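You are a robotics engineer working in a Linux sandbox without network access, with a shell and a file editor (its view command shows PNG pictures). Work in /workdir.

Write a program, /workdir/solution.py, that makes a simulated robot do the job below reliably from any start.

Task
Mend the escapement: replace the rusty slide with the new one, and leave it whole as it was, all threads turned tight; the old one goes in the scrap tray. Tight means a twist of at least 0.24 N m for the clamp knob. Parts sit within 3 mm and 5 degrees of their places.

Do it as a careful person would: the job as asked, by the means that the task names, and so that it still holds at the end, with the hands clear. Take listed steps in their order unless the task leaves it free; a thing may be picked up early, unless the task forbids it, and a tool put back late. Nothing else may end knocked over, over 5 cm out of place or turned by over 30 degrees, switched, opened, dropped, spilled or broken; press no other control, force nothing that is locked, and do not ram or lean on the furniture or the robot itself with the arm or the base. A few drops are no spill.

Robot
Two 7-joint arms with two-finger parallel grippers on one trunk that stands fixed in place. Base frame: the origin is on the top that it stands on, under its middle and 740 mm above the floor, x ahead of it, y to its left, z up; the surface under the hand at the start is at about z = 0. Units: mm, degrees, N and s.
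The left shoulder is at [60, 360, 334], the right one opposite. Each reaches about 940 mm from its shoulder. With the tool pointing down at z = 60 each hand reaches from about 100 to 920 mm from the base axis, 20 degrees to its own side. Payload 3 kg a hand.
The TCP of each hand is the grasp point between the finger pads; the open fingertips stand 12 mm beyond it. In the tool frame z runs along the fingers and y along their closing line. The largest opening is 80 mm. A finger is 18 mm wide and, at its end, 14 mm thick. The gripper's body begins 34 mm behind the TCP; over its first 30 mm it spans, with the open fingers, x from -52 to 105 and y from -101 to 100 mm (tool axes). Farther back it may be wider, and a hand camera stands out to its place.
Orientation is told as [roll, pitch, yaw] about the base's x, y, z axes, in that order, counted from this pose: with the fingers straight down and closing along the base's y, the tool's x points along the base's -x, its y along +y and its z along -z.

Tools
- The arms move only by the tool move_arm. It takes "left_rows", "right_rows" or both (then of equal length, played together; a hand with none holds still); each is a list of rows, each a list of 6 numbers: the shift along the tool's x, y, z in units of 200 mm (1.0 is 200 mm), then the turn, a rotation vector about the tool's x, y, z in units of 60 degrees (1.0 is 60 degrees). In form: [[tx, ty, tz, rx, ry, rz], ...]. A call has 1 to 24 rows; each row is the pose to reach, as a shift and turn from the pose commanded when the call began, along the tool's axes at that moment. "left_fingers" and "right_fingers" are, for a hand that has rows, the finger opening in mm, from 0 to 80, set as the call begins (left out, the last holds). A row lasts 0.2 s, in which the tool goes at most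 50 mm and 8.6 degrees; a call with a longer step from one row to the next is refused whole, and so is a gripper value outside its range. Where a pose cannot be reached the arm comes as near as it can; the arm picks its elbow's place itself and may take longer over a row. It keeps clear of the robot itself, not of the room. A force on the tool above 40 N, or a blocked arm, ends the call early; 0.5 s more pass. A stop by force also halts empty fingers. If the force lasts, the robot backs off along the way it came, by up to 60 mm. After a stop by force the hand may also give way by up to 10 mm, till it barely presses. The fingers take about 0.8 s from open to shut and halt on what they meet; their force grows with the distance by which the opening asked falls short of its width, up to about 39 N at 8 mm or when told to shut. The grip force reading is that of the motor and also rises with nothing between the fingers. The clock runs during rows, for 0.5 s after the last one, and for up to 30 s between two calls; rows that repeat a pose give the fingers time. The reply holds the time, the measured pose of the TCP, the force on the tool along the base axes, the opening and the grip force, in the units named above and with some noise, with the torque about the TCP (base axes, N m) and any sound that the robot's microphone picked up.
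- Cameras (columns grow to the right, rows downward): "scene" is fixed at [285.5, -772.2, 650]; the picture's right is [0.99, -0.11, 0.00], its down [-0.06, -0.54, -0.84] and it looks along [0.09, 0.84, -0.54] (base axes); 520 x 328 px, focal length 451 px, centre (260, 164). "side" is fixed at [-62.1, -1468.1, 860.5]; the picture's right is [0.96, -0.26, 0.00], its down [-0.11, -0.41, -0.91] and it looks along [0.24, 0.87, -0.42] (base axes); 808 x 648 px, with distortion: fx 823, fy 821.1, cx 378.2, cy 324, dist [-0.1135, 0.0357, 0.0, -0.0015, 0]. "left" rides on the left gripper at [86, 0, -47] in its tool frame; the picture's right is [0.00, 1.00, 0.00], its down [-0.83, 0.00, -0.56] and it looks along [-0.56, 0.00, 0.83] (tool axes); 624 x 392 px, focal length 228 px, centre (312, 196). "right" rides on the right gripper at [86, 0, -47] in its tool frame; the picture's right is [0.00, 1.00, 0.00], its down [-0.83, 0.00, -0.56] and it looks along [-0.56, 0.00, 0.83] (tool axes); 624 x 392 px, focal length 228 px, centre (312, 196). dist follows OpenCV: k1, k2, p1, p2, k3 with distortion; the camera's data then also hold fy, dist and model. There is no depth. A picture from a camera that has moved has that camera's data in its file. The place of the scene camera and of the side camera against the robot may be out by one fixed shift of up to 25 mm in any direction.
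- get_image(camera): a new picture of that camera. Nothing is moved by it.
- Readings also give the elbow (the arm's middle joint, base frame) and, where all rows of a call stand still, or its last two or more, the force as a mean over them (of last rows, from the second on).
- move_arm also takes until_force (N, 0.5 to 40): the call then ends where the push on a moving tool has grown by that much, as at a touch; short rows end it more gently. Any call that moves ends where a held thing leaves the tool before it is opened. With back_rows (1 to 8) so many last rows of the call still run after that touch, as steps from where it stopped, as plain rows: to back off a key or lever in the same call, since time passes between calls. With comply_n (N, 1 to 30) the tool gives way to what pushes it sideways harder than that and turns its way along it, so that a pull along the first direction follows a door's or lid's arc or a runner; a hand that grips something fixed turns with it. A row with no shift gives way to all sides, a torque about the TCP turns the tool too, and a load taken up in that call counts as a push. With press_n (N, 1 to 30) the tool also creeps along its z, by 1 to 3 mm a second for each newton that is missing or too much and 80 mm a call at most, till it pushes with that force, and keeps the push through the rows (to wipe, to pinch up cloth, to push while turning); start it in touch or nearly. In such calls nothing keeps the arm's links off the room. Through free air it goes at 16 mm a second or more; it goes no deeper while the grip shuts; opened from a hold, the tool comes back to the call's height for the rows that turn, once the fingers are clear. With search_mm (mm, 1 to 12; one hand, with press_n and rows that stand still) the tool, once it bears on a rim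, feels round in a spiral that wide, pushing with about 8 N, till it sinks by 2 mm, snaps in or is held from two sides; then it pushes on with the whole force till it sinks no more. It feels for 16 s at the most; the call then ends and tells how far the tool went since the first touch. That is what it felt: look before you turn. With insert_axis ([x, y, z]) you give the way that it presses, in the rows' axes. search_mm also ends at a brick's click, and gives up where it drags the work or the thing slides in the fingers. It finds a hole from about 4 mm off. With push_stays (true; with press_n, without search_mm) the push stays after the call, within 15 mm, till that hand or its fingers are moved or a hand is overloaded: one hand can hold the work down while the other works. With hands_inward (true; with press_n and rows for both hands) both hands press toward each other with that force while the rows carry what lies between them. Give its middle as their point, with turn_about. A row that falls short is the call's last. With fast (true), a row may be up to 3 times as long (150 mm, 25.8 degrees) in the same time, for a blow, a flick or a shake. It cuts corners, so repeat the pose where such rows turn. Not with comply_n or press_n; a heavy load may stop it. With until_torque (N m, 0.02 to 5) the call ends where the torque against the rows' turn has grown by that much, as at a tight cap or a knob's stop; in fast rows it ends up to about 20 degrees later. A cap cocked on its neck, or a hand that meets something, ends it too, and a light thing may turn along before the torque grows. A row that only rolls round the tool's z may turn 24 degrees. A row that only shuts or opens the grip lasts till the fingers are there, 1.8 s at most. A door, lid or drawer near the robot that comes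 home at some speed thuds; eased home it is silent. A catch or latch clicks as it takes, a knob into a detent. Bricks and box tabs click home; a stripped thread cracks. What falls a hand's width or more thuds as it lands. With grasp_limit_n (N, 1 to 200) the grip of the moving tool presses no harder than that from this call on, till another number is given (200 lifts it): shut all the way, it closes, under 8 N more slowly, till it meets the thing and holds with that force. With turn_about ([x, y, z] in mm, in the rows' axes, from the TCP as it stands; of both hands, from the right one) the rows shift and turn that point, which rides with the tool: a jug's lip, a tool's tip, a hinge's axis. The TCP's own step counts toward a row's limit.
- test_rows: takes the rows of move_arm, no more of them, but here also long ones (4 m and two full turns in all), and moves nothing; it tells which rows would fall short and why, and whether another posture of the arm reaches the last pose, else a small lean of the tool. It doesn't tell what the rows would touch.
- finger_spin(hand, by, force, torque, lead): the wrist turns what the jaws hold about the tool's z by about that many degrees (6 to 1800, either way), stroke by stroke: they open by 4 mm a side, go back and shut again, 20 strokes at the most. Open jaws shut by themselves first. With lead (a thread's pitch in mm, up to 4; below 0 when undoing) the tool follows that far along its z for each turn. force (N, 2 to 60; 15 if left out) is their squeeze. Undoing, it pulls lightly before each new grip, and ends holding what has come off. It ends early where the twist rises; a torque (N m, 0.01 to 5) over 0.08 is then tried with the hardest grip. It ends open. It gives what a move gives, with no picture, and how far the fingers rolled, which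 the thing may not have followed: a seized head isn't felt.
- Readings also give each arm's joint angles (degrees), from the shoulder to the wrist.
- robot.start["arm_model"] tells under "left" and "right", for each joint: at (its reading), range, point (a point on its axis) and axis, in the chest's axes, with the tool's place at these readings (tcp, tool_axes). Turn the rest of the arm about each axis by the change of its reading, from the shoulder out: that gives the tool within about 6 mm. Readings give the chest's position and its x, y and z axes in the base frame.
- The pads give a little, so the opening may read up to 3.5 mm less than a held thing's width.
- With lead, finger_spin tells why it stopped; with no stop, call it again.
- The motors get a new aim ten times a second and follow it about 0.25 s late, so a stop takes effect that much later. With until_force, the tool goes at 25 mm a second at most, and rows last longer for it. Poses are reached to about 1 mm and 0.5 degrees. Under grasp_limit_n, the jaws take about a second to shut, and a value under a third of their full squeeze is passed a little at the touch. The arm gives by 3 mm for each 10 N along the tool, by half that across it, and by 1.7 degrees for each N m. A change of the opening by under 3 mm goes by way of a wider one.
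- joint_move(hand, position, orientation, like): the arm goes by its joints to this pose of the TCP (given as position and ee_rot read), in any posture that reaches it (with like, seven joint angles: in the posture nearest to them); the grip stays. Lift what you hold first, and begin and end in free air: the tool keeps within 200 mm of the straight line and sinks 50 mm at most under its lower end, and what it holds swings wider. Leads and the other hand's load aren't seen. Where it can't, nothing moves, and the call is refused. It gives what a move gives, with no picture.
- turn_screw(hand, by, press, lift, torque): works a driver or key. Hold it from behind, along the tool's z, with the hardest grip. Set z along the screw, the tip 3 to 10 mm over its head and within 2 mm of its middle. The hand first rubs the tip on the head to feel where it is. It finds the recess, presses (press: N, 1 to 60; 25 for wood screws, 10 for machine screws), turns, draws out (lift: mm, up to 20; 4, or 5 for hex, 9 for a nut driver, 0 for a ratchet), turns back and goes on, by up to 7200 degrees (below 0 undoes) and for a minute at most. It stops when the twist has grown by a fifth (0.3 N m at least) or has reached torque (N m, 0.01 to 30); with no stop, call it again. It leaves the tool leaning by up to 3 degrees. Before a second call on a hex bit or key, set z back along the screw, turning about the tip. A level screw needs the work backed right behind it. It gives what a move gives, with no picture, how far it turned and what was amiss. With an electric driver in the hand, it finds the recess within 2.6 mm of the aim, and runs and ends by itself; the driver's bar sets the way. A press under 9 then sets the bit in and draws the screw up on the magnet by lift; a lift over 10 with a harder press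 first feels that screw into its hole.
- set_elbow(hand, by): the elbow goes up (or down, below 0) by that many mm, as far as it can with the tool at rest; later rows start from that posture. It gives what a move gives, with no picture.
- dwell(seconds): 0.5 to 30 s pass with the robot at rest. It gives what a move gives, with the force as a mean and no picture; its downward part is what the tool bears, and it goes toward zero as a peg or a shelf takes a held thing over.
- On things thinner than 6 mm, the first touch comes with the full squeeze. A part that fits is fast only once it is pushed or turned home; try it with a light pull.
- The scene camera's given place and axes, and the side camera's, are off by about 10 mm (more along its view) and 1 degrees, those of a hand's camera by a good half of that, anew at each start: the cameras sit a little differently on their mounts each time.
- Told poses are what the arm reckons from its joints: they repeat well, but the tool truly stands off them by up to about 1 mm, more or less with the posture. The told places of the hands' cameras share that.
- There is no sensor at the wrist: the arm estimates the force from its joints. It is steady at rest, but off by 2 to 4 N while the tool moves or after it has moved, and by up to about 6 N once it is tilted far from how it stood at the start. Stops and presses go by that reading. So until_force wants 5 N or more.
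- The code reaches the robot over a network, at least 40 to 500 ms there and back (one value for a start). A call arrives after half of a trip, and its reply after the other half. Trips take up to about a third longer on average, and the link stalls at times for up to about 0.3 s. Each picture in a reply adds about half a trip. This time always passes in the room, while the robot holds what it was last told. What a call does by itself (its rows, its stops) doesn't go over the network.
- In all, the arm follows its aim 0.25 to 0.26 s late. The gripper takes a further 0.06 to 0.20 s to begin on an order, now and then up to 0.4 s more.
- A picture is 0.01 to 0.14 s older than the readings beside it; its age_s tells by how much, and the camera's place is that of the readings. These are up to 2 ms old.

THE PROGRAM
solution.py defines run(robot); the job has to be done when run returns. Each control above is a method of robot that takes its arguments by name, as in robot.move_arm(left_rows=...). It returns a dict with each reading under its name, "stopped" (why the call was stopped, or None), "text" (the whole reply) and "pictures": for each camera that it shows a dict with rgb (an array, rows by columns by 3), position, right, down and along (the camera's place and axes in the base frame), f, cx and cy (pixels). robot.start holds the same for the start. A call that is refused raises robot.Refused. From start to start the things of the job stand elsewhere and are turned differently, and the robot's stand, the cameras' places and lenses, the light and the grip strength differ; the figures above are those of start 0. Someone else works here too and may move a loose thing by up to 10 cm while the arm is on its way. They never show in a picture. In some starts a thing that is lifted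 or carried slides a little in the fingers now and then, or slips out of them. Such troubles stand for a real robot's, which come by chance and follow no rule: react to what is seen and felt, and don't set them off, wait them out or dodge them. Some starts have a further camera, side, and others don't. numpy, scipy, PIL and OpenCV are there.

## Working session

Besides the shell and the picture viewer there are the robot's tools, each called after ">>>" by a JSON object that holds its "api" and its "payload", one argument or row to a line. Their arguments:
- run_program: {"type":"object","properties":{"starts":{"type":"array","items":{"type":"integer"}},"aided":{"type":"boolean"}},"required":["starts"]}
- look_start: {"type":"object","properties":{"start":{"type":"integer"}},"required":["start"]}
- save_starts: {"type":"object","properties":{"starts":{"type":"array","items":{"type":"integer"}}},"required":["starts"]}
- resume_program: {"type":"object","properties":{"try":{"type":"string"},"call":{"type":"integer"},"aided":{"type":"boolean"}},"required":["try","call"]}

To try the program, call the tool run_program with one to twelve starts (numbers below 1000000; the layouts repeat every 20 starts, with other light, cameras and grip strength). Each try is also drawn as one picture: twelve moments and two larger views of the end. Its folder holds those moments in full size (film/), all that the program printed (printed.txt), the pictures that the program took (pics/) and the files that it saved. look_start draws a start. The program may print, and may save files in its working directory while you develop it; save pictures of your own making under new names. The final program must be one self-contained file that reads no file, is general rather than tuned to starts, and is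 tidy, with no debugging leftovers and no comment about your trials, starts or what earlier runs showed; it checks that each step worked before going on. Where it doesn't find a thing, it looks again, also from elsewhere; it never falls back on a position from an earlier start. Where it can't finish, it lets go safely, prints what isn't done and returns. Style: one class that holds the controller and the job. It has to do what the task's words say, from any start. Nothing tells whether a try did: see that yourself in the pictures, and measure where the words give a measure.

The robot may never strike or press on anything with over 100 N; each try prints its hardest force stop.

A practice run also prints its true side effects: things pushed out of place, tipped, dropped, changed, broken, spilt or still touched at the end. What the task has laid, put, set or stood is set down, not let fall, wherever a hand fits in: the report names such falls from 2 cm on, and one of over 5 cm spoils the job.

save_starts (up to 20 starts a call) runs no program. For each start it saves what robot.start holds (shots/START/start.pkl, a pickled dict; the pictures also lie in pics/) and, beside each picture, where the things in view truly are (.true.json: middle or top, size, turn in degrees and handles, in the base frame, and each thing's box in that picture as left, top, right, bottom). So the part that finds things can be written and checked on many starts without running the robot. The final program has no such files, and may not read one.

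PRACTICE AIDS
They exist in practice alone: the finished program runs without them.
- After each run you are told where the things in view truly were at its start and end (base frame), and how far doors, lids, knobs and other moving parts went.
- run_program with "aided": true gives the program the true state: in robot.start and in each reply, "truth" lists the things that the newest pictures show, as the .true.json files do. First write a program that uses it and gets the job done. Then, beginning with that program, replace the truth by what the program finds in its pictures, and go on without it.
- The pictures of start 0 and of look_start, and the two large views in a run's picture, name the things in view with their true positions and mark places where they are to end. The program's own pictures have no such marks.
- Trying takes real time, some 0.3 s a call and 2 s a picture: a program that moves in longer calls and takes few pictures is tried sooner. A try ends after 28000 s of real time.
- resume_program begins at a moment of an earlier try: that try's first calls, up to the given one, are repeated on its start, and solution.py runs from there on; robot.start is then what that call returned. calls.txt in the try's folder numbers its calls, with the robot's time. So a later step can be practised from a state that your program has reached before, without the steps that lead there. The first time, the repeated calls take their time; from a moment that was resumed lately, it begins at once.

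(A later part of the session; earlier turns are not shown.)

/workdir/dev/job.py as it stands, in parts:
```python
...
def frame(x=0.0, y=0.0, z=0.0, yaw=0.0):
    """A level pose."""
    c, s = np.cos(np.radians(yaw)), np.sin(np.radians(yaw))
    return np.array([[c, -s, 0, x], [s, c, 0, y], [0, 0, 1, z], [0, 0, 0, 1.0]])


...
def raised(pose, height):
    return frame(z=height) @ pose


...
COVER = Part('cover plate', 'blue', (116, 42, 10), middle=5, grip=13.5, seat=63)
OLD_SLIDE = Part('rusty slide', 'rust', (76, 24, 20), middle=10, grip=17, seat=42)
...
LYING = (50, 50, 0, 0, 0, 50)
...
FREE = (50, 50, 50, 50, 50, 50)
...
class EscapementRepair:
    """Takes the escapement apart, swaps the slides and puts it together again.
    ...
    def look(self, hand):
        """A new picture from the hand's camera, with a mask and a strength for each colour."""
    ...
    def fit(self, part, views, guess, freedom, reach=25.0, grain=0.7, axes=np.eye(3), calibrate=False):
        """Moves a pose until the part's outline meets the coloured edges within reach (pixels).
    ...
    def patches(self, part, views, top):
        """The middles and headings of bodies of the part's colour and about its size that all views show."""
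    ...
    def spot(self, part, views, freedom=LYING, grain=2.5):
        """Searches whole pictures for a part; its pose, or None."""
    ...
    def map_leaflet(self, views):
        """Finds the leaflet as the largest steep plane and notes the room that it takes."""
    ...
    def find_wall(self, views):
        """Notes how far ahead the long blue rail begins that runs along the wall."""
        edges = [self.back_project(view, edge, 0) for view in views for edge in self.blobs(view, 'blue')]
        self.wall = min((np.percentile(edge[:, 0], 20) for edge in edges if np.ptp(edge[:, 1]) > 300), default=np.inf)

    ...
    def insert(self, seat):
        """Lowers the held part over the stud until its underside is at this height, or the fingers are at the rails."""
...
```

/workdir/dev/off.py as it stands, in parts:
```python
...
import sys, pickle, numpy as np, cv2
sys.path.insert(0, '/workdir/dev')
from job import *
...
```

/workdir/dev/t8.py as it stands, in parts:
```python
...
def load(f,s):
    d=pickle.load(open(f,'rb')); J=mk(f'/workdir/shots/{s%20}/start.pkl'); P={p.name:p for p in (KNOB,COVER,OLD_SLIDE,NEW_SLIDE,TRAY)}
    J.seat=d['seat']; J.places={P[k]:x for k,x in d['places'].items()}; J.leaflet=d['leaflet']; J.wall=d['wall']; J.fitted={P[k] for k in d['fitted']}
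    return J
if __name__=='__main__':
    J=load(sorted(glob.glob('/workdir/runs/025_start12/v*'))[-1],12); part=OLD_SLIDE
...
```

View /workdir/runs/044_start200/film.png

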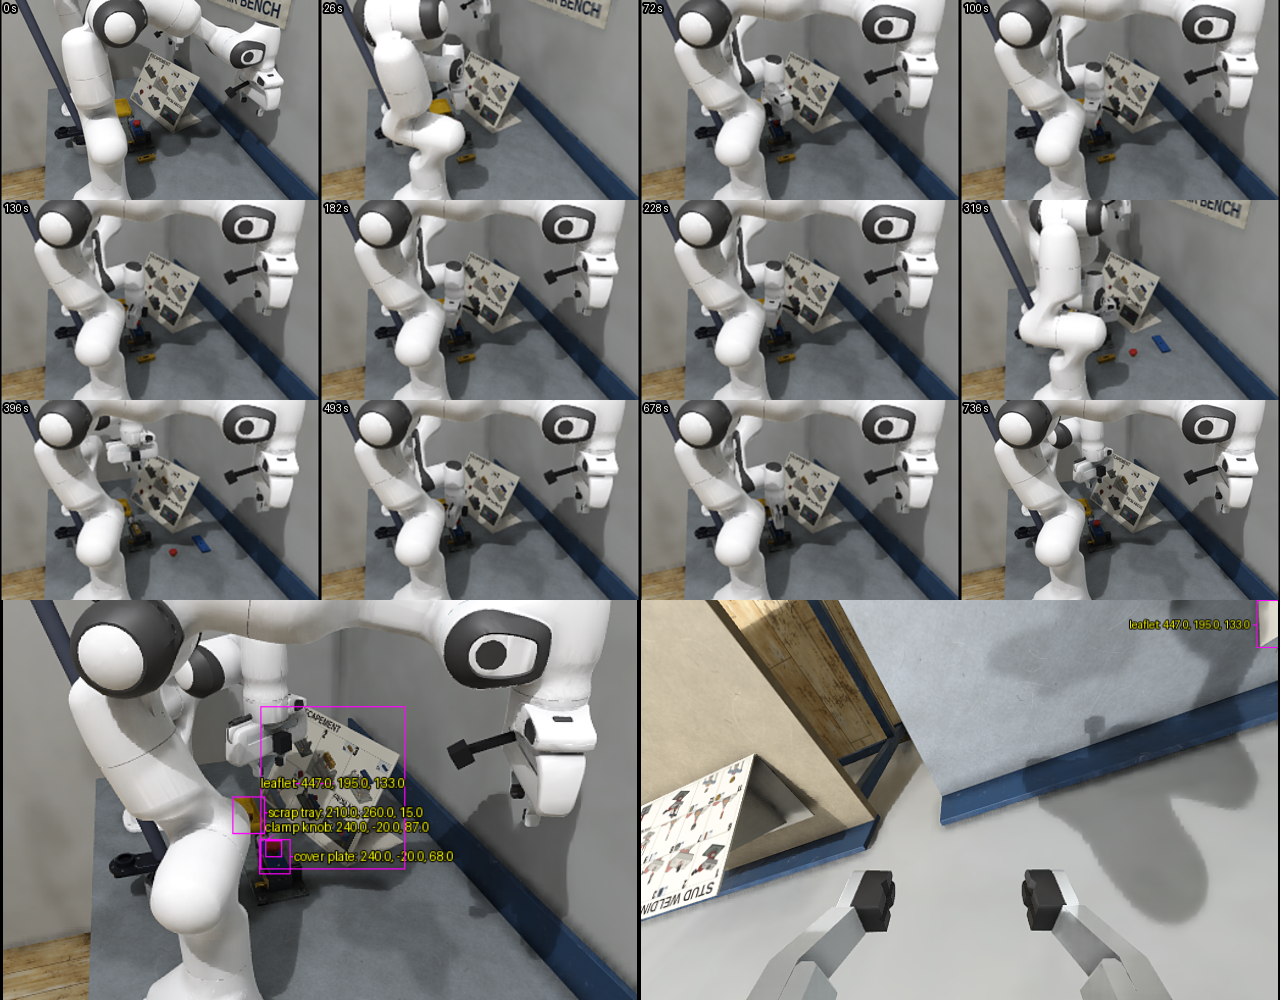

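View /workdir/runs/044_start207/film.png

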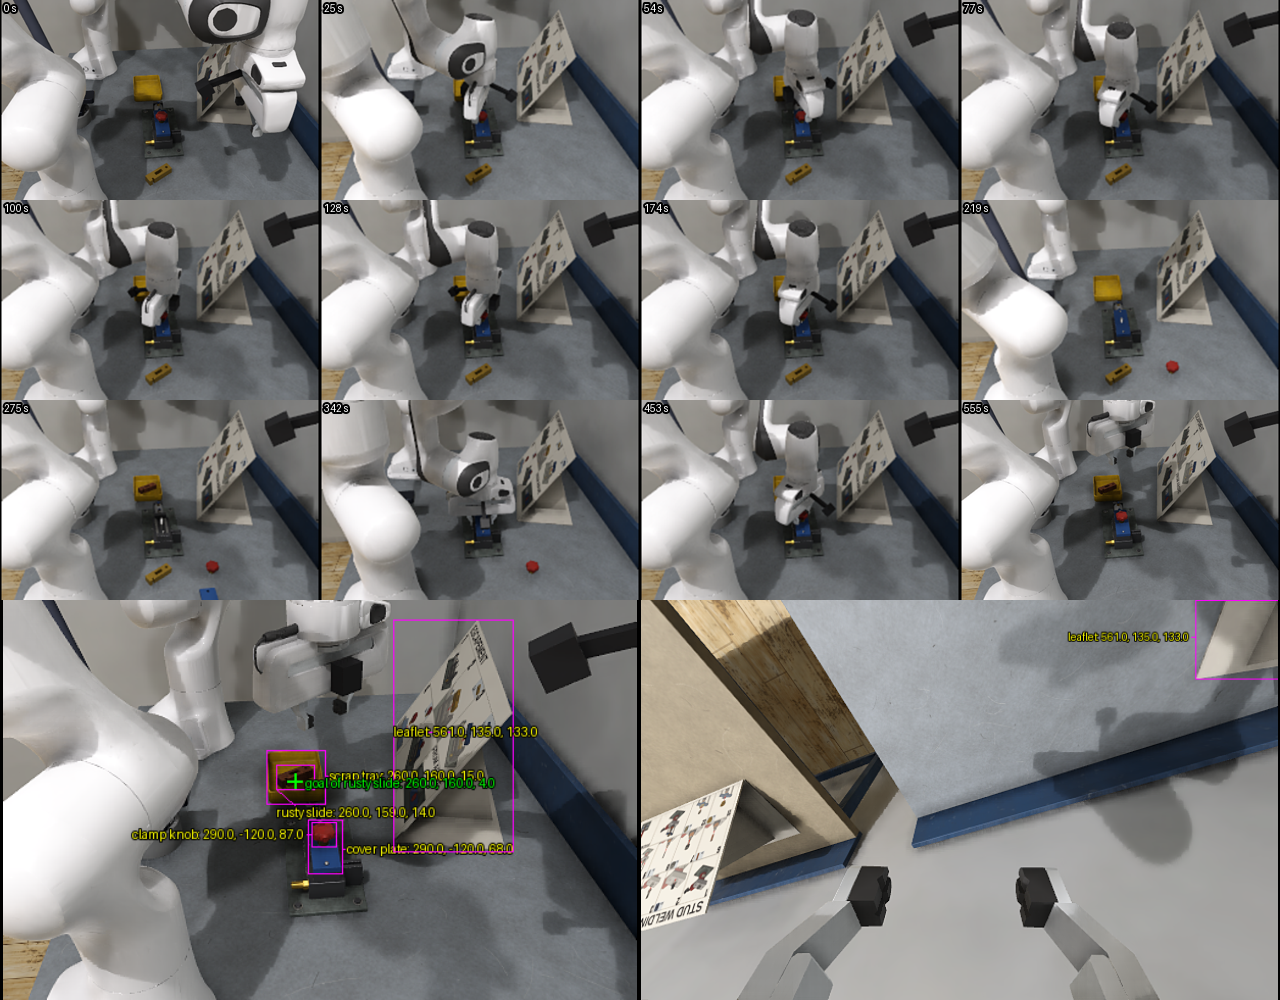

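```bash
cd /workdir; ls runs/044_start200/pics/*right.png | sed 's/.*\///' | tr '\n' ' '; python3 - <<'EOF'
import cv2,numpy as np,glob
r=sorted(glob.glob('/workdir/runs/044_start200/pics/*right.png'))[1:]
f=[r[12]]+['/workdir/runs/044_start207/pics/217_left.png']
ims=[cv2.imread(p) for p in f]
for im,p in zip(ims,f): cv2.putText(im,p[14:],(3,14),0,.5,(0,255,255),1)
cv2.imwrite('/workdir/v/a.png',np.hstack(ims))
EOF
```

```text
000_right.png 005_right.png 007_right.png 010_right.png 014_right.png 017_right.png 021_right.png 024_right.png 170_right.png 175_right.png 181_right.png 190_right.png 191_right.png 197_right.png 227_right.png 229_right.png 236_right.png 242_right.png 
```

View /workdir/v/a.png

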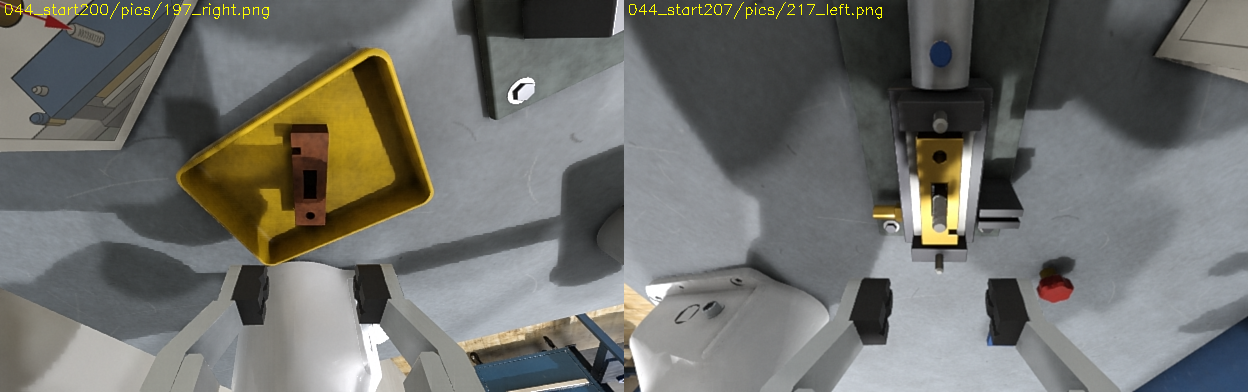

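>>> {"api": "run_program", "payload": {
  "starts": [210,211,212,213,214,215,216,217,218,219]
}}

```text
start 210: the program ran to its end; ended at 4085 s after 2367 calls; force stops 0; side effects: none; picture: runs/045_start210/film.png
truly, at the start (base frame, mm): new slide middle [196.0, -137.0, 10.0], turned 143.0 degrees; cover plate middle [240.0, 30.0, 68.0], turned -90.0 degrees; clamp knob middle [240.0, 30.0, 87.0], turned -90.0 degrees; scrap tray top [210.0, 310.0, 4.0], turned -90.0 degrees; leaflet middle [484.0, 296.0, 133.0], turned -95.0 degrees; scrap tray middle [210.0, 310.0, 15.0], turned -90.0 degrees
truly, at the end (base frame, mm): new slide middle [196.0, -137.0, 10.0], turned 143.0 degrees; cover plate middle [359.0, -180.0, 5.0], turned -90.0 degrees; clamp knob middle [392.0, -60.0, 15.0], turned -61.0 degrees; rusty slide middle [364.0, 171.0, 10.0], turned 84.0 degrees; scrap tray top [210.0, 310.0, 4.0], turned -90.0 degrees; leaflet middle [499.0, 299.0, 133.0], turned -92.0 degrees
the right hand did not arrive (stopped in row 11 (right hand): the held thing left the tool; the commanded pose is now the measured one)
there is no place in reach for the rusty slide
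it found no way there; nothing moved
the right hand did not arrive (stopped in row 24 (right hand): the held thing left the tool; the commanded pose is now the measured one)
the rusty slide was not found
the rusty slide was not found
the rusty slide was not found
the rusty slide was not found
the rusty slide was not found
the rusty slide was not found
the rusty slide was not found
the rusty slide was not found
the rusty slide was not found
the rusty slide was not found
the rusty slide was not found
the rusty slide was not found
the rusty slide was not found
the rusty slide was not found
the rusty slide was not found
the rusty slide was not found
Not done: scrap the rusty slide, fit the new slide, fit the cover plate, fit the clamp knob, tighten the clamp knob.

start 211: the program ran to its end; ended at 643 s after 380 calls; force stops 0; side effects: none; picture: runs/045_start211/film.png
truly, at the start (base frame, mm): new slide middle [478.0, -127.0, 10.0], turned 116.0 degrees; cover plate middle [340.0, -120.0, 68.0], turned -90.0 degrees; clamp knob middle [340.0, -120.0, 87.0], turned -90.0 degrees; scrap tray top [310.0, 160.0, 4.0], turned -90.0 degrees; leaflet middle [597.0, 230.0, 133.0], turned -80.0 degrees; scrap tray middle [310.0, 160.0, 15.0], turned -90.0 degrees
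truly, at the end (base frame, mm): new slide middle [340.0, -120.0, 52.0], turned -90.0 degrees; cover plate middle [340.0, -119.0, 67.0], turned -90.0 degrees; clamp knob middle [340.0, -120.0, 87.0], turned -125.0 degrees; rusty slide middle [310.0, 160.0, 14.0], turned -150.0 degrees; scrap tray top [310.0, 160.0, 4.0], turned -90.0 degrees; scrap tray middle [310.0, 160.0, 15.0], turned -90.0 degrees
the left hand did not arrive (stopped in row 7 (left hand): the held thing left the tool; the commanded pose is now the measured one)
the left hand did not arrive (out of reach)
The escapement is mended.

start 212: the program ran to its end; ended at 531 s after 349 calls; force stops 0; side effects: none; picture: runs/045_start212/film.png
truly, at the start (base frame, mm): new slide middle [188.0, -239.0, 10.0], turned 158.0 degrees; cover plate middle [240.0, 30.0, 68.0], turned -90.0 degrees; clamp knob middle [240.0, 30.0, 87.0], turned -90.0 degrees; scrap tray top [210.0, 310.0, 4.0], turned -90.0 degrees; leaflet middle [483.0, 292.0, 133.0], turned -81.0 degrees
truly, at the end (base frame, mm): new slide middle [240.0, 30.0, 52.0], turned -90.0 degrees; cover plate middle [240.0, 29.0, 67.0], turned -90.0 degrees; clamp knob middle [240.0, 30.0, 87.0], turned -4.0 degrees; rusty slide middle [211.0, 299.0, 14.0], turned -30.0 degrees; scrap tray top [210.0, 310.0, 4.0], turned -90.0 degrees; scrap tray middle [210.0, 310.0, 15.0], turned -90.0 degrees; leaflet middle [483.0, 292.0, 133.0], turned -81.0 degrees
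The escapement is mended.

start 213: the program ran to its end; ended at 536 s after 311 calls; force stops 0; side effects: none; picture: runs/045_start213/film.png
truly, at the start (base frame, mm): new slide middle [184.0, -173.0, 10.0], turned 70.0 degrees; cover plate middle [340.0, -20.0, 68.0], turned -90.0 degrees; clamp knob middle [340.0, -20.0, 87.0], turned -90.0 degrees; scrap tray top [310.0, 260.0, 4.0], turned -90.0 degrees; leaflet middle [536.0, 328.0, 133.0], turned -73.0 degrees; scrap tray middle [310.0, 260.0, 15.0], turned -90.0 degrees
truly, at the end (base frame, mm): new slide middle [340.0, -19.0, 52.0], turned -90.0 degrees; cover plate middle [341.0, -20.0, 68.0], turned -90.0 degrees; clamp knob middle [340.0, -20.0, 87.0], turned 179.0 degrees; scrap tray top [310.0, 260.0, 4.0], turned -90.0 degrees; scrap tray middle [310.0, 260.0, 15.0], turned -90.0 degrees; leaflet middle [536.0, 328.0, 133.0], turned -73.0 degrees
The escapement is mended.

start 214: the program ran to its end; ended at 698 s after 364 calls; force stops 0; side effects: none; picture: runs/045_start214/film.png
truly, at the start (base frame, mm): new slide middle [226.0, -318.0, 10.0], turned -179.0 degrees; cover plate middle [240.0, -120.0, 68.0], turned -90.0 degrees; clamp knob middle [240.0, -120.0, 87.0], turned -90.0 degrees; rusty slide middle [240.0, -120.0, 52.0], turned -90.0 degrees; scrap tray top [210.0, 160.0, 4.0], turned -90.0 degrees; leaflet middle [509.0, 152.0, 133.0], turned -104.0 degrees
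truly, at the end (base frame, mm): cover plate middle [240.0, -120.0, 68.0], turned -90.0 degrees; clamp knob middle [240.0, -120.0, 87.0], turned 3.0 degrees; rusty slide middle [225.0, 132.0, 16.0], turned -151.0 degrees; scrap tray top [211.0, 160.0, 4.0], turned -90.0 degrees; scrap tray middle [211.0, 160.0, 15.0], turned -90.0 degrees; leaflet middle [509.0, 152.0, 133.0], turned -104.0 degrees
the right hand did not arrive (stopped in row 21 (right hand): the held thing left the tool; the commanded pose is now the measured one)
the rusty slide is not between the fingers
The escapement is mended.

start 215: the program ran to its end; ended at 651 s after 341 calls; force stops 0; side effects: none; picture: runs/045_start215/film.png
truly, at the start (base frame, mm): new slide middle [180.0, -165.0, 10.0], turned 155.0 degrees; cover plate middle [290.0, -70.0, 68.0], turned -90.0 degrees; clamp knob middle [290.0, -70.0, 87.0], turned -90.0 degrees; scrap tray top [260.0, 210.0, 4.0], turned -90.0 degrees; leaflet middle [573.0, 124.0, 133.0], turned -84.0 degrees; scrap tray middle [260.0, 210.0, 15.0], turned -90.0 degrees
truly, at the end (base frame, mm): new slide middle [290.0, -70.0, 52.0], turned -90.0 degrees; cover plate middle [290.0, -70.0, 68.0], turned -90.0 degrees; clamp knob middle [290.0, -70.0, 87.0], turned -1.0 degrees; rusty slide middle [261.0, 210.0, 14.0], turned -29.0 degrees; scrap tray top [260.0, 210.0, 4.0], turned -90.0 degrees; leaflet middle [573.0, 124.0, 133.0], turned -84.0 degrees; scrap tray middle [260.0, 210.0, 15.0], turned -90.0 degrees
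The escapement is mended.

start 216: the program ran to its end; ended at 552 s after 342 calls; force stops 1, the hardest at 40 N; side effects: none; picture: runs/045_start216/film.png
truly, at the start (base frame, mm): new slide middle [417.0, -81.0, 10.0], turned -63.0 degrees; cover plate middle [290.0, -120.0, 68.0], turned -90.0 degrees; clamp knob middle [290.0, -120.0, 87.0], turned -90.0 degrees; rusty slide middle [290.0, -120.0, 52.0], turned -90.0 degrees; scrap tray top [260.0, 160.0, 4.0], turned -90.0 degrees; leaflet middle [483.0, 236.0, 133.0], turned -92.0 degrees
truly, at the end (base frame, mm): new slide middle [290.0, -120.0, 52.0], turned -90.0 degrees; cover plate middle [290.0, -120.0, 68.0], turned -91.0 degrees; clamp knob middle [290.0, -120.0, 87.0], turned 0.0 degrees; rusty slide middle [262.0, 160.0, 14.0], turned -150.0 degrees; scrap tray top [260.0, 160.0, 4.0], turned -90.0 degrees; scrap tray middle [260.0, 160.0, 15.0], turned -90.0 degrees
the cover plate is not between the fingers
The escapement is mended.

start 217: the program ran to its end; ended at 645 s after 325 calls; force stops 0; side effects: none; picture: runs/045_start217/film.png
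truly, at the start (base frame, mm): new slide middle [355.0, -215.0, 10.0], turned -85.0 degrees; cover plate middle [240.0, -70.0, 68.0], turned -90.0 degrees; clamp knob middle [240.0, -70.0, 87.0], turned -90.0 degrees; scrap tray top [210.0, 210.0, 4.0], turned -90.0 degrees; leaflet middle [482.0, 126.0, 133.0], turned -82.0 degrees; scrap tray middle [210.0, 210.0, 15.0], turned -90.0 degrees
truly, at the end (base frame, mm): new slide middle [240.0, -69.0, 52.0], turned -90.0 degrees; cover plate middle [240.0, -69.0, 68.0], turned -90.0 degrees; clamp knob middle [240.0, -70.0, 87.0], turned 1.0 degrees; rusty slide middle [211.0, 210.0, 14.0], turned -150.0 degrees; scrap tray top [210.0, 210.0, 4.0], turned -90.0 degrees; leaflet middle [482.0, 126.0, 133.0], turned -82.0 degrees; scrap tray middle [210.0, 210.0, 15.0], turned -90.0 degrees
the clamp knob has moved
The escapement is mended.

start 218: the program ran to its end; ended at 582 s after 340 calls; force stops 1, the hardest at 40 N; side effects: none; picture: runs/045_start218/film.png
truly, at the start (base frame, mm): new slide middle [533.0, -27.0, 10.0], turned -96.0 degrees; cover plate middle [340.0, -20.0, 68.0], turned -90.0 degrees; clamp knob middle [340.0, -20.0, 87.0], turned -90.0 degrees; scrap tray top [310.0, 260.0, 4.0], turned -90.0 degrees; leaflet middle [541.0, 253.0, 133.0], turned -86.0 degrees; scrap tray middle [310.0, 260.0, 15.0], turned -90.0 degrees
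truly, at the end (base frame, mm): new slide middle [340.0, -19.0, 52.0], turned -90.0 degrees; cover plate middle [341.0, -20.0, 67.0], turned -90.0 degrees; clamp knob middle [340.0, -20.0, 87.0], turned -4.0 degrees; rusty slide middle [311.0, 260.0, 14.0], turned -150.0 degrees; scrap tray top [310.0, 260.0, 4.0], turned -90.0 degrees; leaflet middle [541.0, 253.0, 133.0], turned -86.0 degrees; scrap tray middle [310.0, 260.0, 15.0], turned -90.0 degrees
The escapement is mended.

start 219: the program ran to its end; ended at 471 s after 316 calls; force stops 0; side effects: none; picture: runs/045_start219/film.png
truly, at the start (base frame, mm): new slide middle [136.0, -97.0, 10.0], turned 22.0 degrees; cover plate middle [290.0, -20.0, 68.0], turned -90.0 degrees; clamp knob middle [290.0, -20.0, 87.0], turned -90.0 degrees; rusty slide middle [290.0, -20.0, 52.0], turned -90.0 degrees; scrap tray top [260.0, 260.0, 4.0], turned -90.0 degrees; leaflet middle [507.0, 389.0, 133.0], turned -86.0 degrees; scrap tray middle [260.0, 260.0, 15.0], turned -90.0 degrees
truly, at the end (base frame, mm): new slide middle [290.0, -20.0, 52.0], turned -90.0 degrees; cover plate middle [290.0, -21.0, 67.0], turned -90.0 degrees; clamp knob middle [290.0, -20.0, 87.0], turned -6.0 degrees; rusty slide middle [260.0, 260.0, 14.0], turned -150.0 degrees; scrap tray top [260.0, 260.0, 4.0], turned -90.0 degrees; scrap tray middle [260.0, 260.0, 15.0], turned -90.0 degrees
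The escapement is mended.
```

View /workdir/runs/045_start210/film.png

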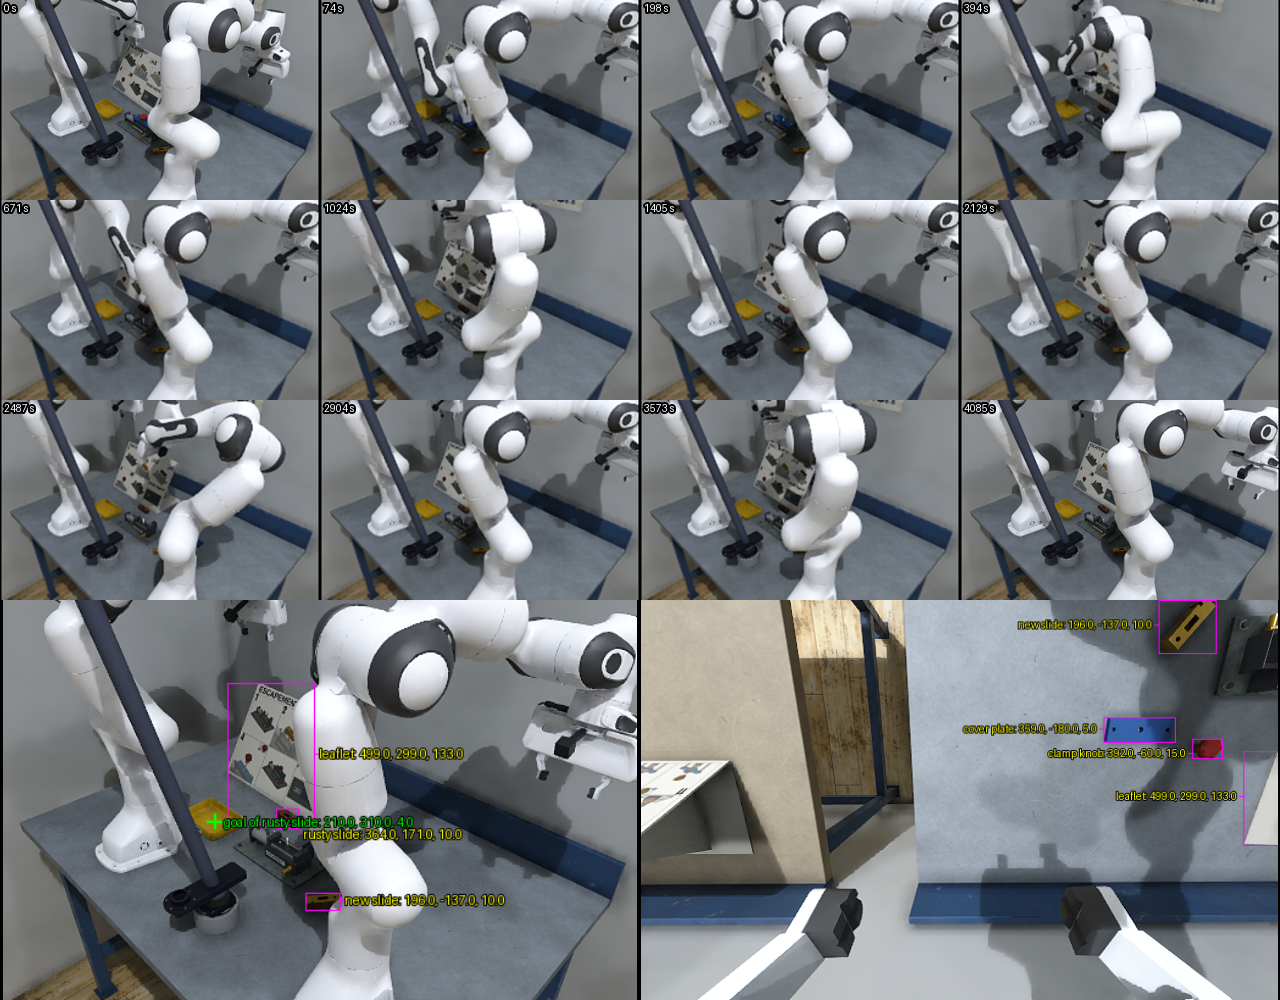

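```bash
cd /workdir; sed -n 150,330p runs/045_start210/calls.txt | awk '{printf "%s:%d:%s ", $1,$2,substr($4,1,4)}'; echo; ls runs/045_start210/pics | grep png | sed -n 38,75p | tr '\n' ' '; du -sh runs/045_start210; df -h /workdir | tail -1
```

```text
150:248:move 151:249:move 152:253:move 153:253:test 154:257:move 155:258:move 156:260:move 157:265:move 158:265:get_ 159:267:move 160:268:get_ 161:270:move 162:270:get_ 163:274:join 164:274:test 165:279:move 166:279:get_ 167:279:test 168:279:test 169:279:test 170:280:test 171:280:test 172:280:test 173:280:test 174:282:move 175:282:get_ 176:284:test 177:291:move 178:294:move 179:294:get_ 180:298:move 181:298:get_ 182:299:move 183:301:move 184:302:move 185:304:move 186:304:test 187:304:test 188:304:test 189:305:test 190:305:test 191:305:test 192:305:test 193:305:test 194:305:test 195:305:test 196:305:test 197:306:test 198:306:test 199:306:test 200:306:test 201:306:test 202:306:test 203:306:test 204:306:test 205:307:test 206:307:test 207:307:test 208:307:test 209:307:test 210:307:test 211:307:test 212:308:test 213:308:test 214:308:test 215:308:test 216:308:test 217:308:test 218:308:test 219:308:test 220:310:move 221:311:test 222:317:move 223:319:move 224:319:get_ 225:320:move 226:323:move 227:324:move 228:326:move 229:331:move 230:333:move 231:334:get_ 232:336:move 233:336:get_ 234:338:move 235:338:get_ 236:341:move 237:342:move 238:347:join 239:350:move 240:350:get_ 241:352:move 242:352:get_ 243:354:move 244:355:get_ 245:356:test 246:362:move 247:364:move 248:364:get_ 249:364:test 250:366:move 251:366:get_ 252:367:test 253:369:move 254:369:get_ 255:370:test 256:373:move 257:373:get_ 258:378:move 259:378:get_ 260:379:move 261:381:move 262:383:move 263:384:move 264:384:test 265:390:move 266:391:move 267:393:move 268:399:move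 269:401:move 270:401:get_ 271:403:move 272:403:get_ 273:406:move 274:406:get_ 275:407:test 276:413:move 277:415:move 278:415:get_ 279:415:test 280:418:move 281:418:get_ 282:418:test 283:421:move 284:421:get_ 285:424:move 286:429:join 287:431:join 288:431:test 289:437:move 290:437:get_ 291:437:test 292:440:move 293:440:get_ 294:440:test 295:443:move 296:443:get_ 297:447:move 298:449:join 299:452:join 300:455:move 301:455:get_ 302:458:move 303:458:get_ 304:460:move 305:460:get_ 306:462:test 307:467:move 308:469:move 309:469:get_ 310:469:test 311:472:move 312:473:get_ 313:473:test 314:475:move 315:475:get_ 316:479:move 317:483:join 318:485:join 319:486:test 320:490:move 321:491:get_ 322:491:test 323:494:move 324:494:get_ 325:494:test 326:496:move 327:496:get_ 328:500:move 329:502:join 330:505:join 
1048_left.png 1053_right.png 1055_right.png 1057_right.png 105_left.png 1062_left.png 1064_left.png 1066_left.png 1069_left.png 1071_left.png 1073_left.png 1077_left.png 1080_left.png 1083_left.png 1089_right.png 1092_right.png 1095_right.png 1101_left.png 1103_left.png 1105_left.png 1109_right.png 1111_right.png 1113_right.png 1115_right.png 1117_right.png 1119_right.png 1122_right.png 1124_right.png 1126_right.png 1130_right.png 1133_right.png 1136_right.png 1143_left.png 1146_left.png 1149_left.png 114_left.png 1155_right.png 1157_right.png 243M	runs/045_start210
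/dev/vda        252G  9.1G   73G  12% /
```

```bash
cd /workdir; ls runs/045_start210/pics | grep png | sort -n | awk -F_ '$1>=170 && $1<=380' | tr '\n' ' '; cat > dev/P.py <<'EOF'
# P.py run_start cols scale n... : montage of a try's own pictures
import sys,glob,cv2,numpy as np
d,cols,sc=sys.argv[1],int(sys.argv[2]),float(sys.argv[3]); ims=[]
for n in sys.argv[4:]:
    f=glob.glob(f'/workdir/runs/{d}/pics/{int(n):03d}_*.png')[0]
    im=cv2.resize(cv2.imread(f),None,fx=sc,fy=sc,interpolation=cv2.INTER_CUBIC); cv2.putText(im,f.split('/')[-1],(3,14),0,.5,(0,255,255),1); ims.append(im)
while len(ims)%cols: ims.append(ims[0]*0)
cv2.imwrite('/workdir/v/a.png',np.vstack([np.hstack(ims[i:i+cols]) for i in range(0,len(ims),cols)]))
EOF
cat runs/045_start210/pics/$(ls runs/045_start210/pics | grep json | sort -n | sed -n 60p)
```

```text
173_right.png 178_right.png 191_right.png 193_right.png 195_right.png 199_right.png 209_right.png 213_right.png 216_right.png 260_right.png 268_right.png 270_right.png 272_right.png 278_right.png 281_right.png 283_right.png 287_right.png 290_right.png 293_right.png 297_right.png 299_right.png 311_right.png 313_right.png 315_right.png 320_right.png 323_right.png 326_right.png 333_left.png 336_left.png 339_left.png 344_right.png 346_right.png 349_right.png 353_right.png 356_right.png 359_right.png 366_left.png 369_left.png 372_left.png 377_right.png 379_right.png {"position": [430.7, 172.8, 283.7], "right": [0.7099, -0.7043, -0.0012], "down": [-0.683, -0.6887, 0.2437], "along": [-0.1724, -0.1722, -0.9699], "f": 227.5, "cx": 312.0, "cy": 196.0, "age_s": 0.034}
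```

```bash
cd /workdir; python3 dev/P.py 045_start210 3 0.95 199 209 216 260 293 297 299 311 313 320 323 333
```

```text
(no output)
```

View /workdir/v/a.png

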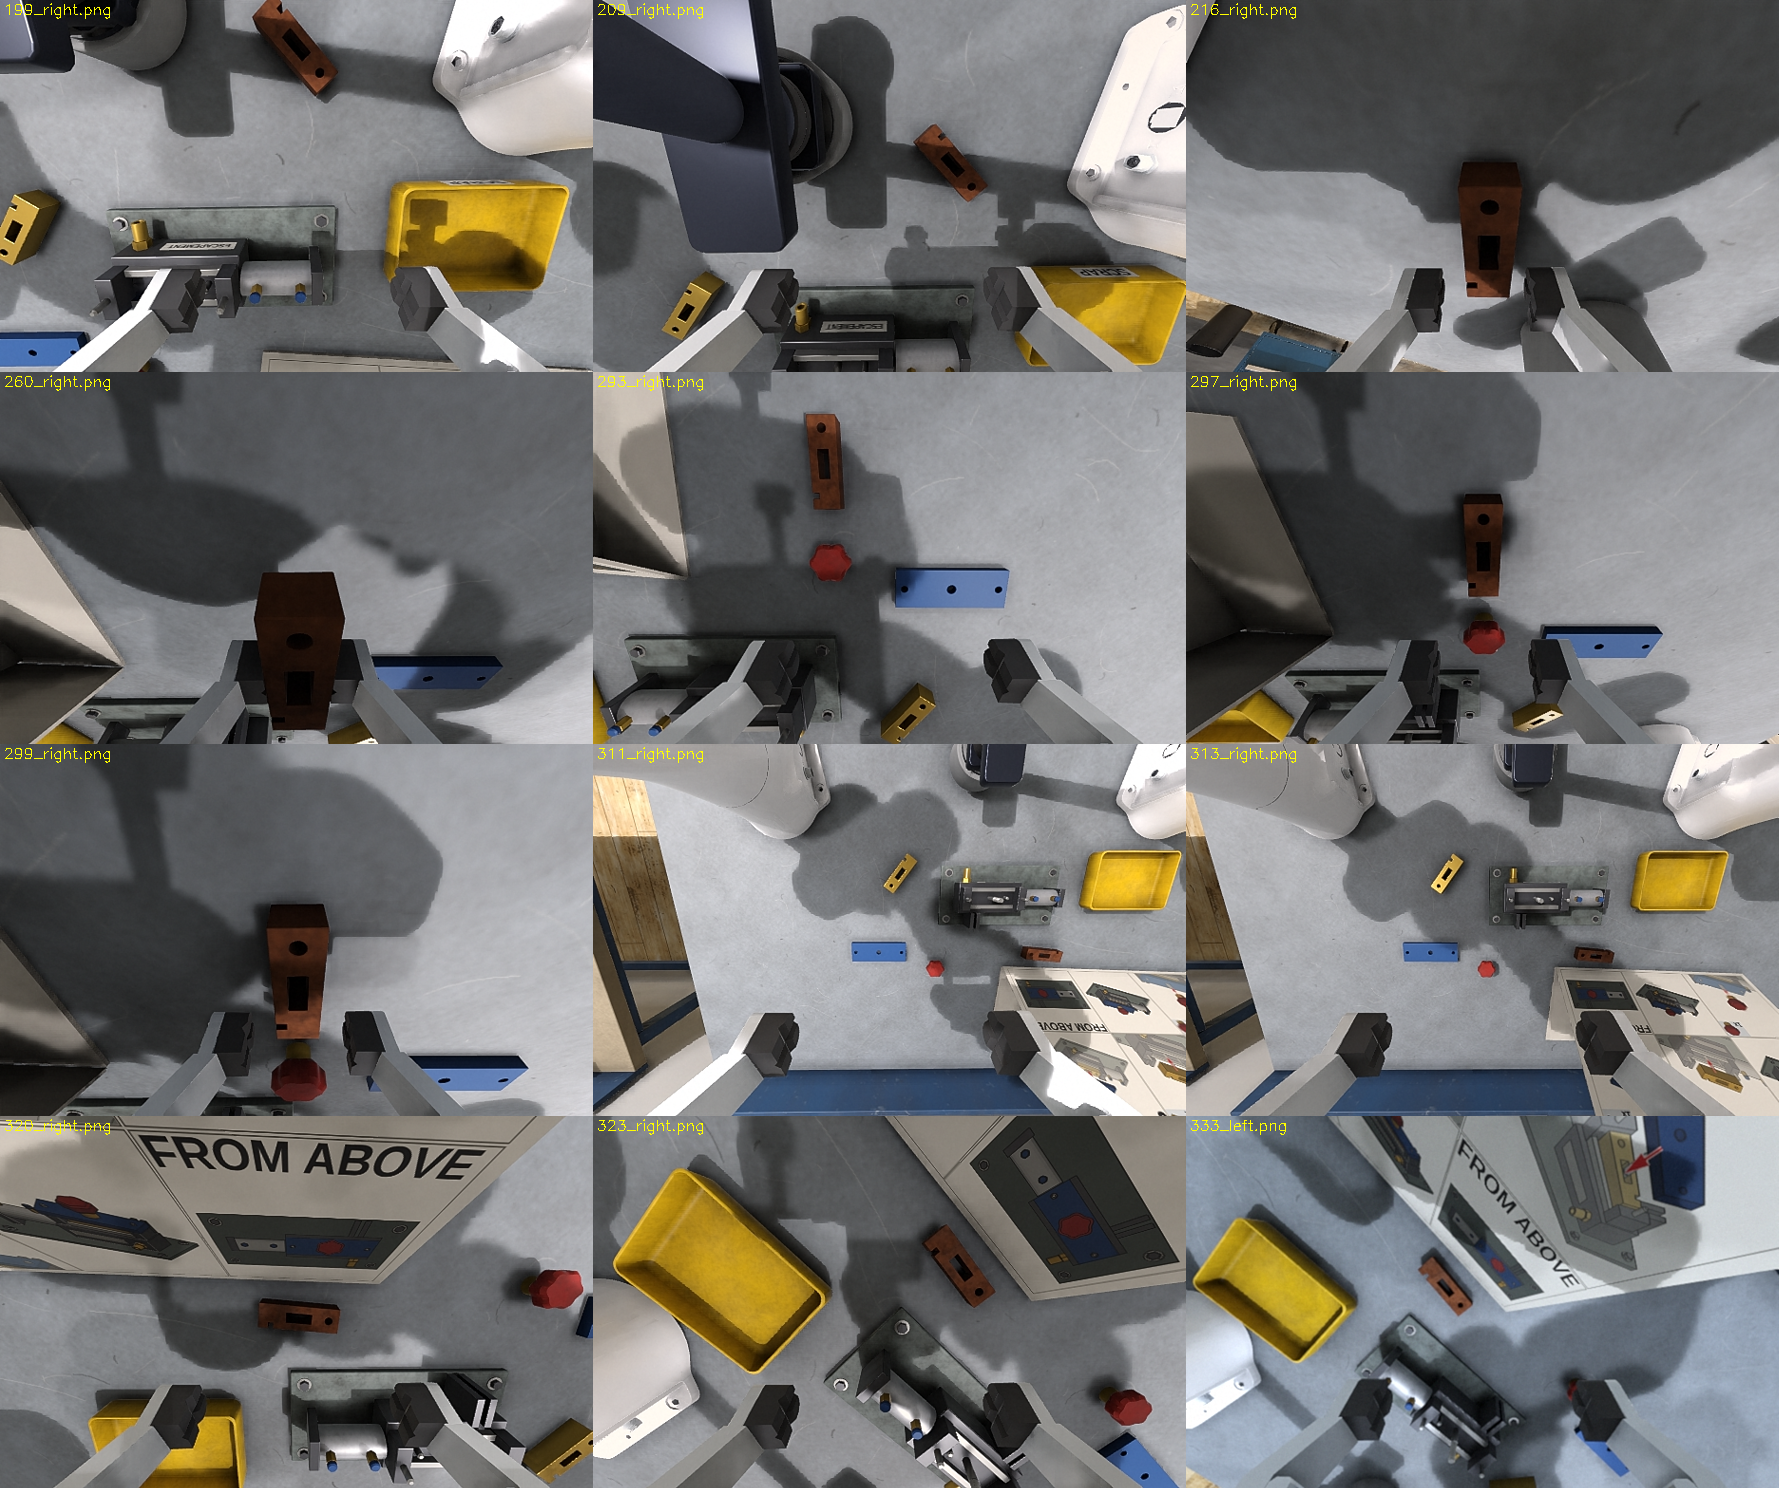

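```bash
cd /workdir/dev; cat off.py | head -50; ls ../runs/045_start210/pics | grep png | sort -n | head -18 | tr '\n' ' '; cat > t14.py <<'EOF'
import sys,glob,json,pickle,cv2,numpy as np
sys.path.insert(0,'/workdir/dev')
import job; from job import *
D='/workdir/runs/045_start210/pics'
class R:
    start=pickle.load(open('/workdir/shots/10/start.pkl','rb')); Refused=Exception
    def get_image(s,camera): return {'pictures':{camera:s.pic}}
r=R(); J=EscapementRepair(r)
def V(n):
    f=glob.glob(f'{D}/{n:03d}_*.png')[0]; p=json.load(open(f[:-3]+'json')); p['rgb']=cv2.imread(f)[:,:,::-1]; r.pic=p
    return J.look(f.split('_')[-1][:-4])
ns=sorted(int(f.split('/')[-1].split('_')[0]) for f in glob.glob(D+'/*.png')); ns=[n for n in ns if n]
ov=[V(ns[1]),V(ns[0]),V(ns[2])]
for h,nn in (('right',ns[3:7]),('left',ns[7:11])):
    c,s=J.fit(COVER,[V(n) for n in nn],frame(240,30,63,-90),LYING,reach=50,calibrate=True); J.seat[h]=raised(c,-63); print(h,s)
J.find_wall(ov); J.map_leaflet(ov); print(J.leaflet[[0,-1]].round())
if __name__=='__main__':
  for nn in ((313,311,315),(320,323,326),(333,336,339)):
    vs=[V(n) for n in nn]
    print(nn,[p[:3,3].round() for p in J.patches(OLD_SLIDE,vs,125)])
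    L=J.leaflet; J.leaflet=L[:0]
    print('  no leaflet',[p[:3,3].round() for p in J.patches(OLD_SLIDE,vs,125)], J.spot(OLD_SLIDE,vs,FREE,0.7 if nn[0]!=313 else 2.5)[:3,3].round()); J.leaflet=L
  near=J.leaflet[norm(J.leaflet[:,:2]-(364,171),axis=1)<12]; print(near.round())
EOF
python3 t14.py
```

```text
"""offline helpers: import job with a fake robot"""
import sys, pickle, numpy as np, cv2
sys.path.insert(0, '/workdir/dev')
from job import *
np.set_printoptions(precision=2, suppress=True, linewidth=200)
class Fake:
    def __init__(s, start): s.start = start; s.pic = None
    def get_image(s, camera): return {'pictures': {camera: s.pic}}
def mk(startpkl='/workdir/shots/0/start.pkl'):
    return EscapementRepair(Fake(pickle.load(open(startpkl, 'rb'))))
def old(J, f, hand):
    d = pickle.load(open(f, 'rb')); J.robot.pic = d['pic']; v = J.look(hand); v.rgb = d['pic']['rgb']; v.d = d; return v
def new(J, f):
    d = pickle.load(open(f, 'rb')); d['pic']['rgb'] = cv2.imdecode(d['png'], 1)[:, :, ::-1]
    J.robot.pic = d['pic']; h = d['hand']; J.camera_error[h] = d['err']; J.mount[h] = d['mount']; J.seat = d['seat']
    v = J.look(h); v.rgb = d['pic']['rgb']; v.d = d; return v
def fmt(a):
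    if a is None: return 'None'
    R = a[:3, :3] if a[2, 2] > 0 else a[:3, :3] @ DOWN[:3, :3]
    return '<%.1f %.1f %.1f|%.1f %.1f %.1f>' % (*a[:3, 3], *Rotation.from_matrix(R).as_euler('xyz', degrees=True))
def draw(J, v, part, pose, sc=2):
    im = cv2.resize(np.ascontiguousarray(v.rgb[:, :, ::-1]), None, fx=sc, fy=sc, interpolation=cv2.INTER_CUBIC)
    for colour, pieces in SOLIDS[part].items():
        for e in J.blobs(v, colour):
            for p in e: cv2.circle(im, tuple(int(t) for t in (p + .5) * sc), 0, (255, 0, 255), -1)
        if pose is not None:
            for q in pieces: cv2.polylines(im, [cv2.convexHull(((J.project(v, placed(pose, q)) + .5) * sc).astype(np.int32))], True, (0, 255, 0), 1)
    return im
def truth(s):
    import json,glob
    T={}
    for f in glob.glob(f'/workdir/shots/{s%20}/pics/*.true.json'):
        d=json.load(open(f))
        for t in (d if isinstance(d,list) else d['things']):
            if 'centre' in t: T[t['name']]=t
    return T
def world(s):
    J=mk(f'/workdir/shots/{s}/start.pkl'); T=truth(s)
    K=frame(*T['cover plate']['centre'][:2],0,-90); J.seat={'right':K,'left':K}
    for p in (TRAY,NEW_SLIDE):
        if p.name in T: J.places[p]=frame(*T[p.name]['centre'][:2],0,T[p.name]['yaw'])
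    L=T['leaflet']; F=frame(*L['centre'][:2],0,L['yaw']+90)
    tent=roof(-100,104,-218,222,0); tent[:,2]=np.minimum((tent[:,0]+104)*1.75,270); J.leaflet=placed(F,tent)
    return J
def restore(f):
    d=pickle.load(open(f,'rb')); s=int(f.split('start')[1].split('/')[0].split('_')[0]); J=mk(f'/workdir/shots/{s%20}/start.pkl')
    P={p.name:p for p in (KNOB,COVER,OLD_SLIDE,NEW_SLIDE,TRAY)}
    J.seat=d['seat']; J.places={P[k]:x for k,x in d['places'].items()}; J.missing={P[k]:x for k,x in d['missing'].items()}
    J.leaflet=d['leaflet']; J.wall=d['wall']; J.fitted={P[k] for k in d['fitted']}; J.camera_error.update(d['errs']); J.mount.update(d['mounts'])
    J.best_in_reach=lambda o:max(o,key=lambda x:x.merit,default=None)
000_left.png 000_right.png 000_scene.png 000_side.png 005_right.png 007_right.png 009_right.png 014_right.png 016_right.png 020_right.png 023_right.png 030_left.png 033_left.png 037_left.png 040_left.png 042_left.png 046_left.png 053_left.png right 0.8146209564716769
left 0.8121033730794474
[[358.  95.   7.]
 [599. 516. 270.]]
(313, 311, 315) [array([354., 155.,  45.])]
  no leaflet [array([354., 155.,  45.])] [356. 174.   9.]
(320, 323, 326) []
  no leaflet [array([365., 170.,  21.])] [375. 171.  14.]
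(333, 336, 339) []
  no leaflet [array([365., 170.,  24.])] [374. 170.  15.]
[[363. 159.   7.]
 [364. 167.   7.]
 [365. 175.   7.]
 [372. 166.  20.]
 [372. 174.  20.]]
```

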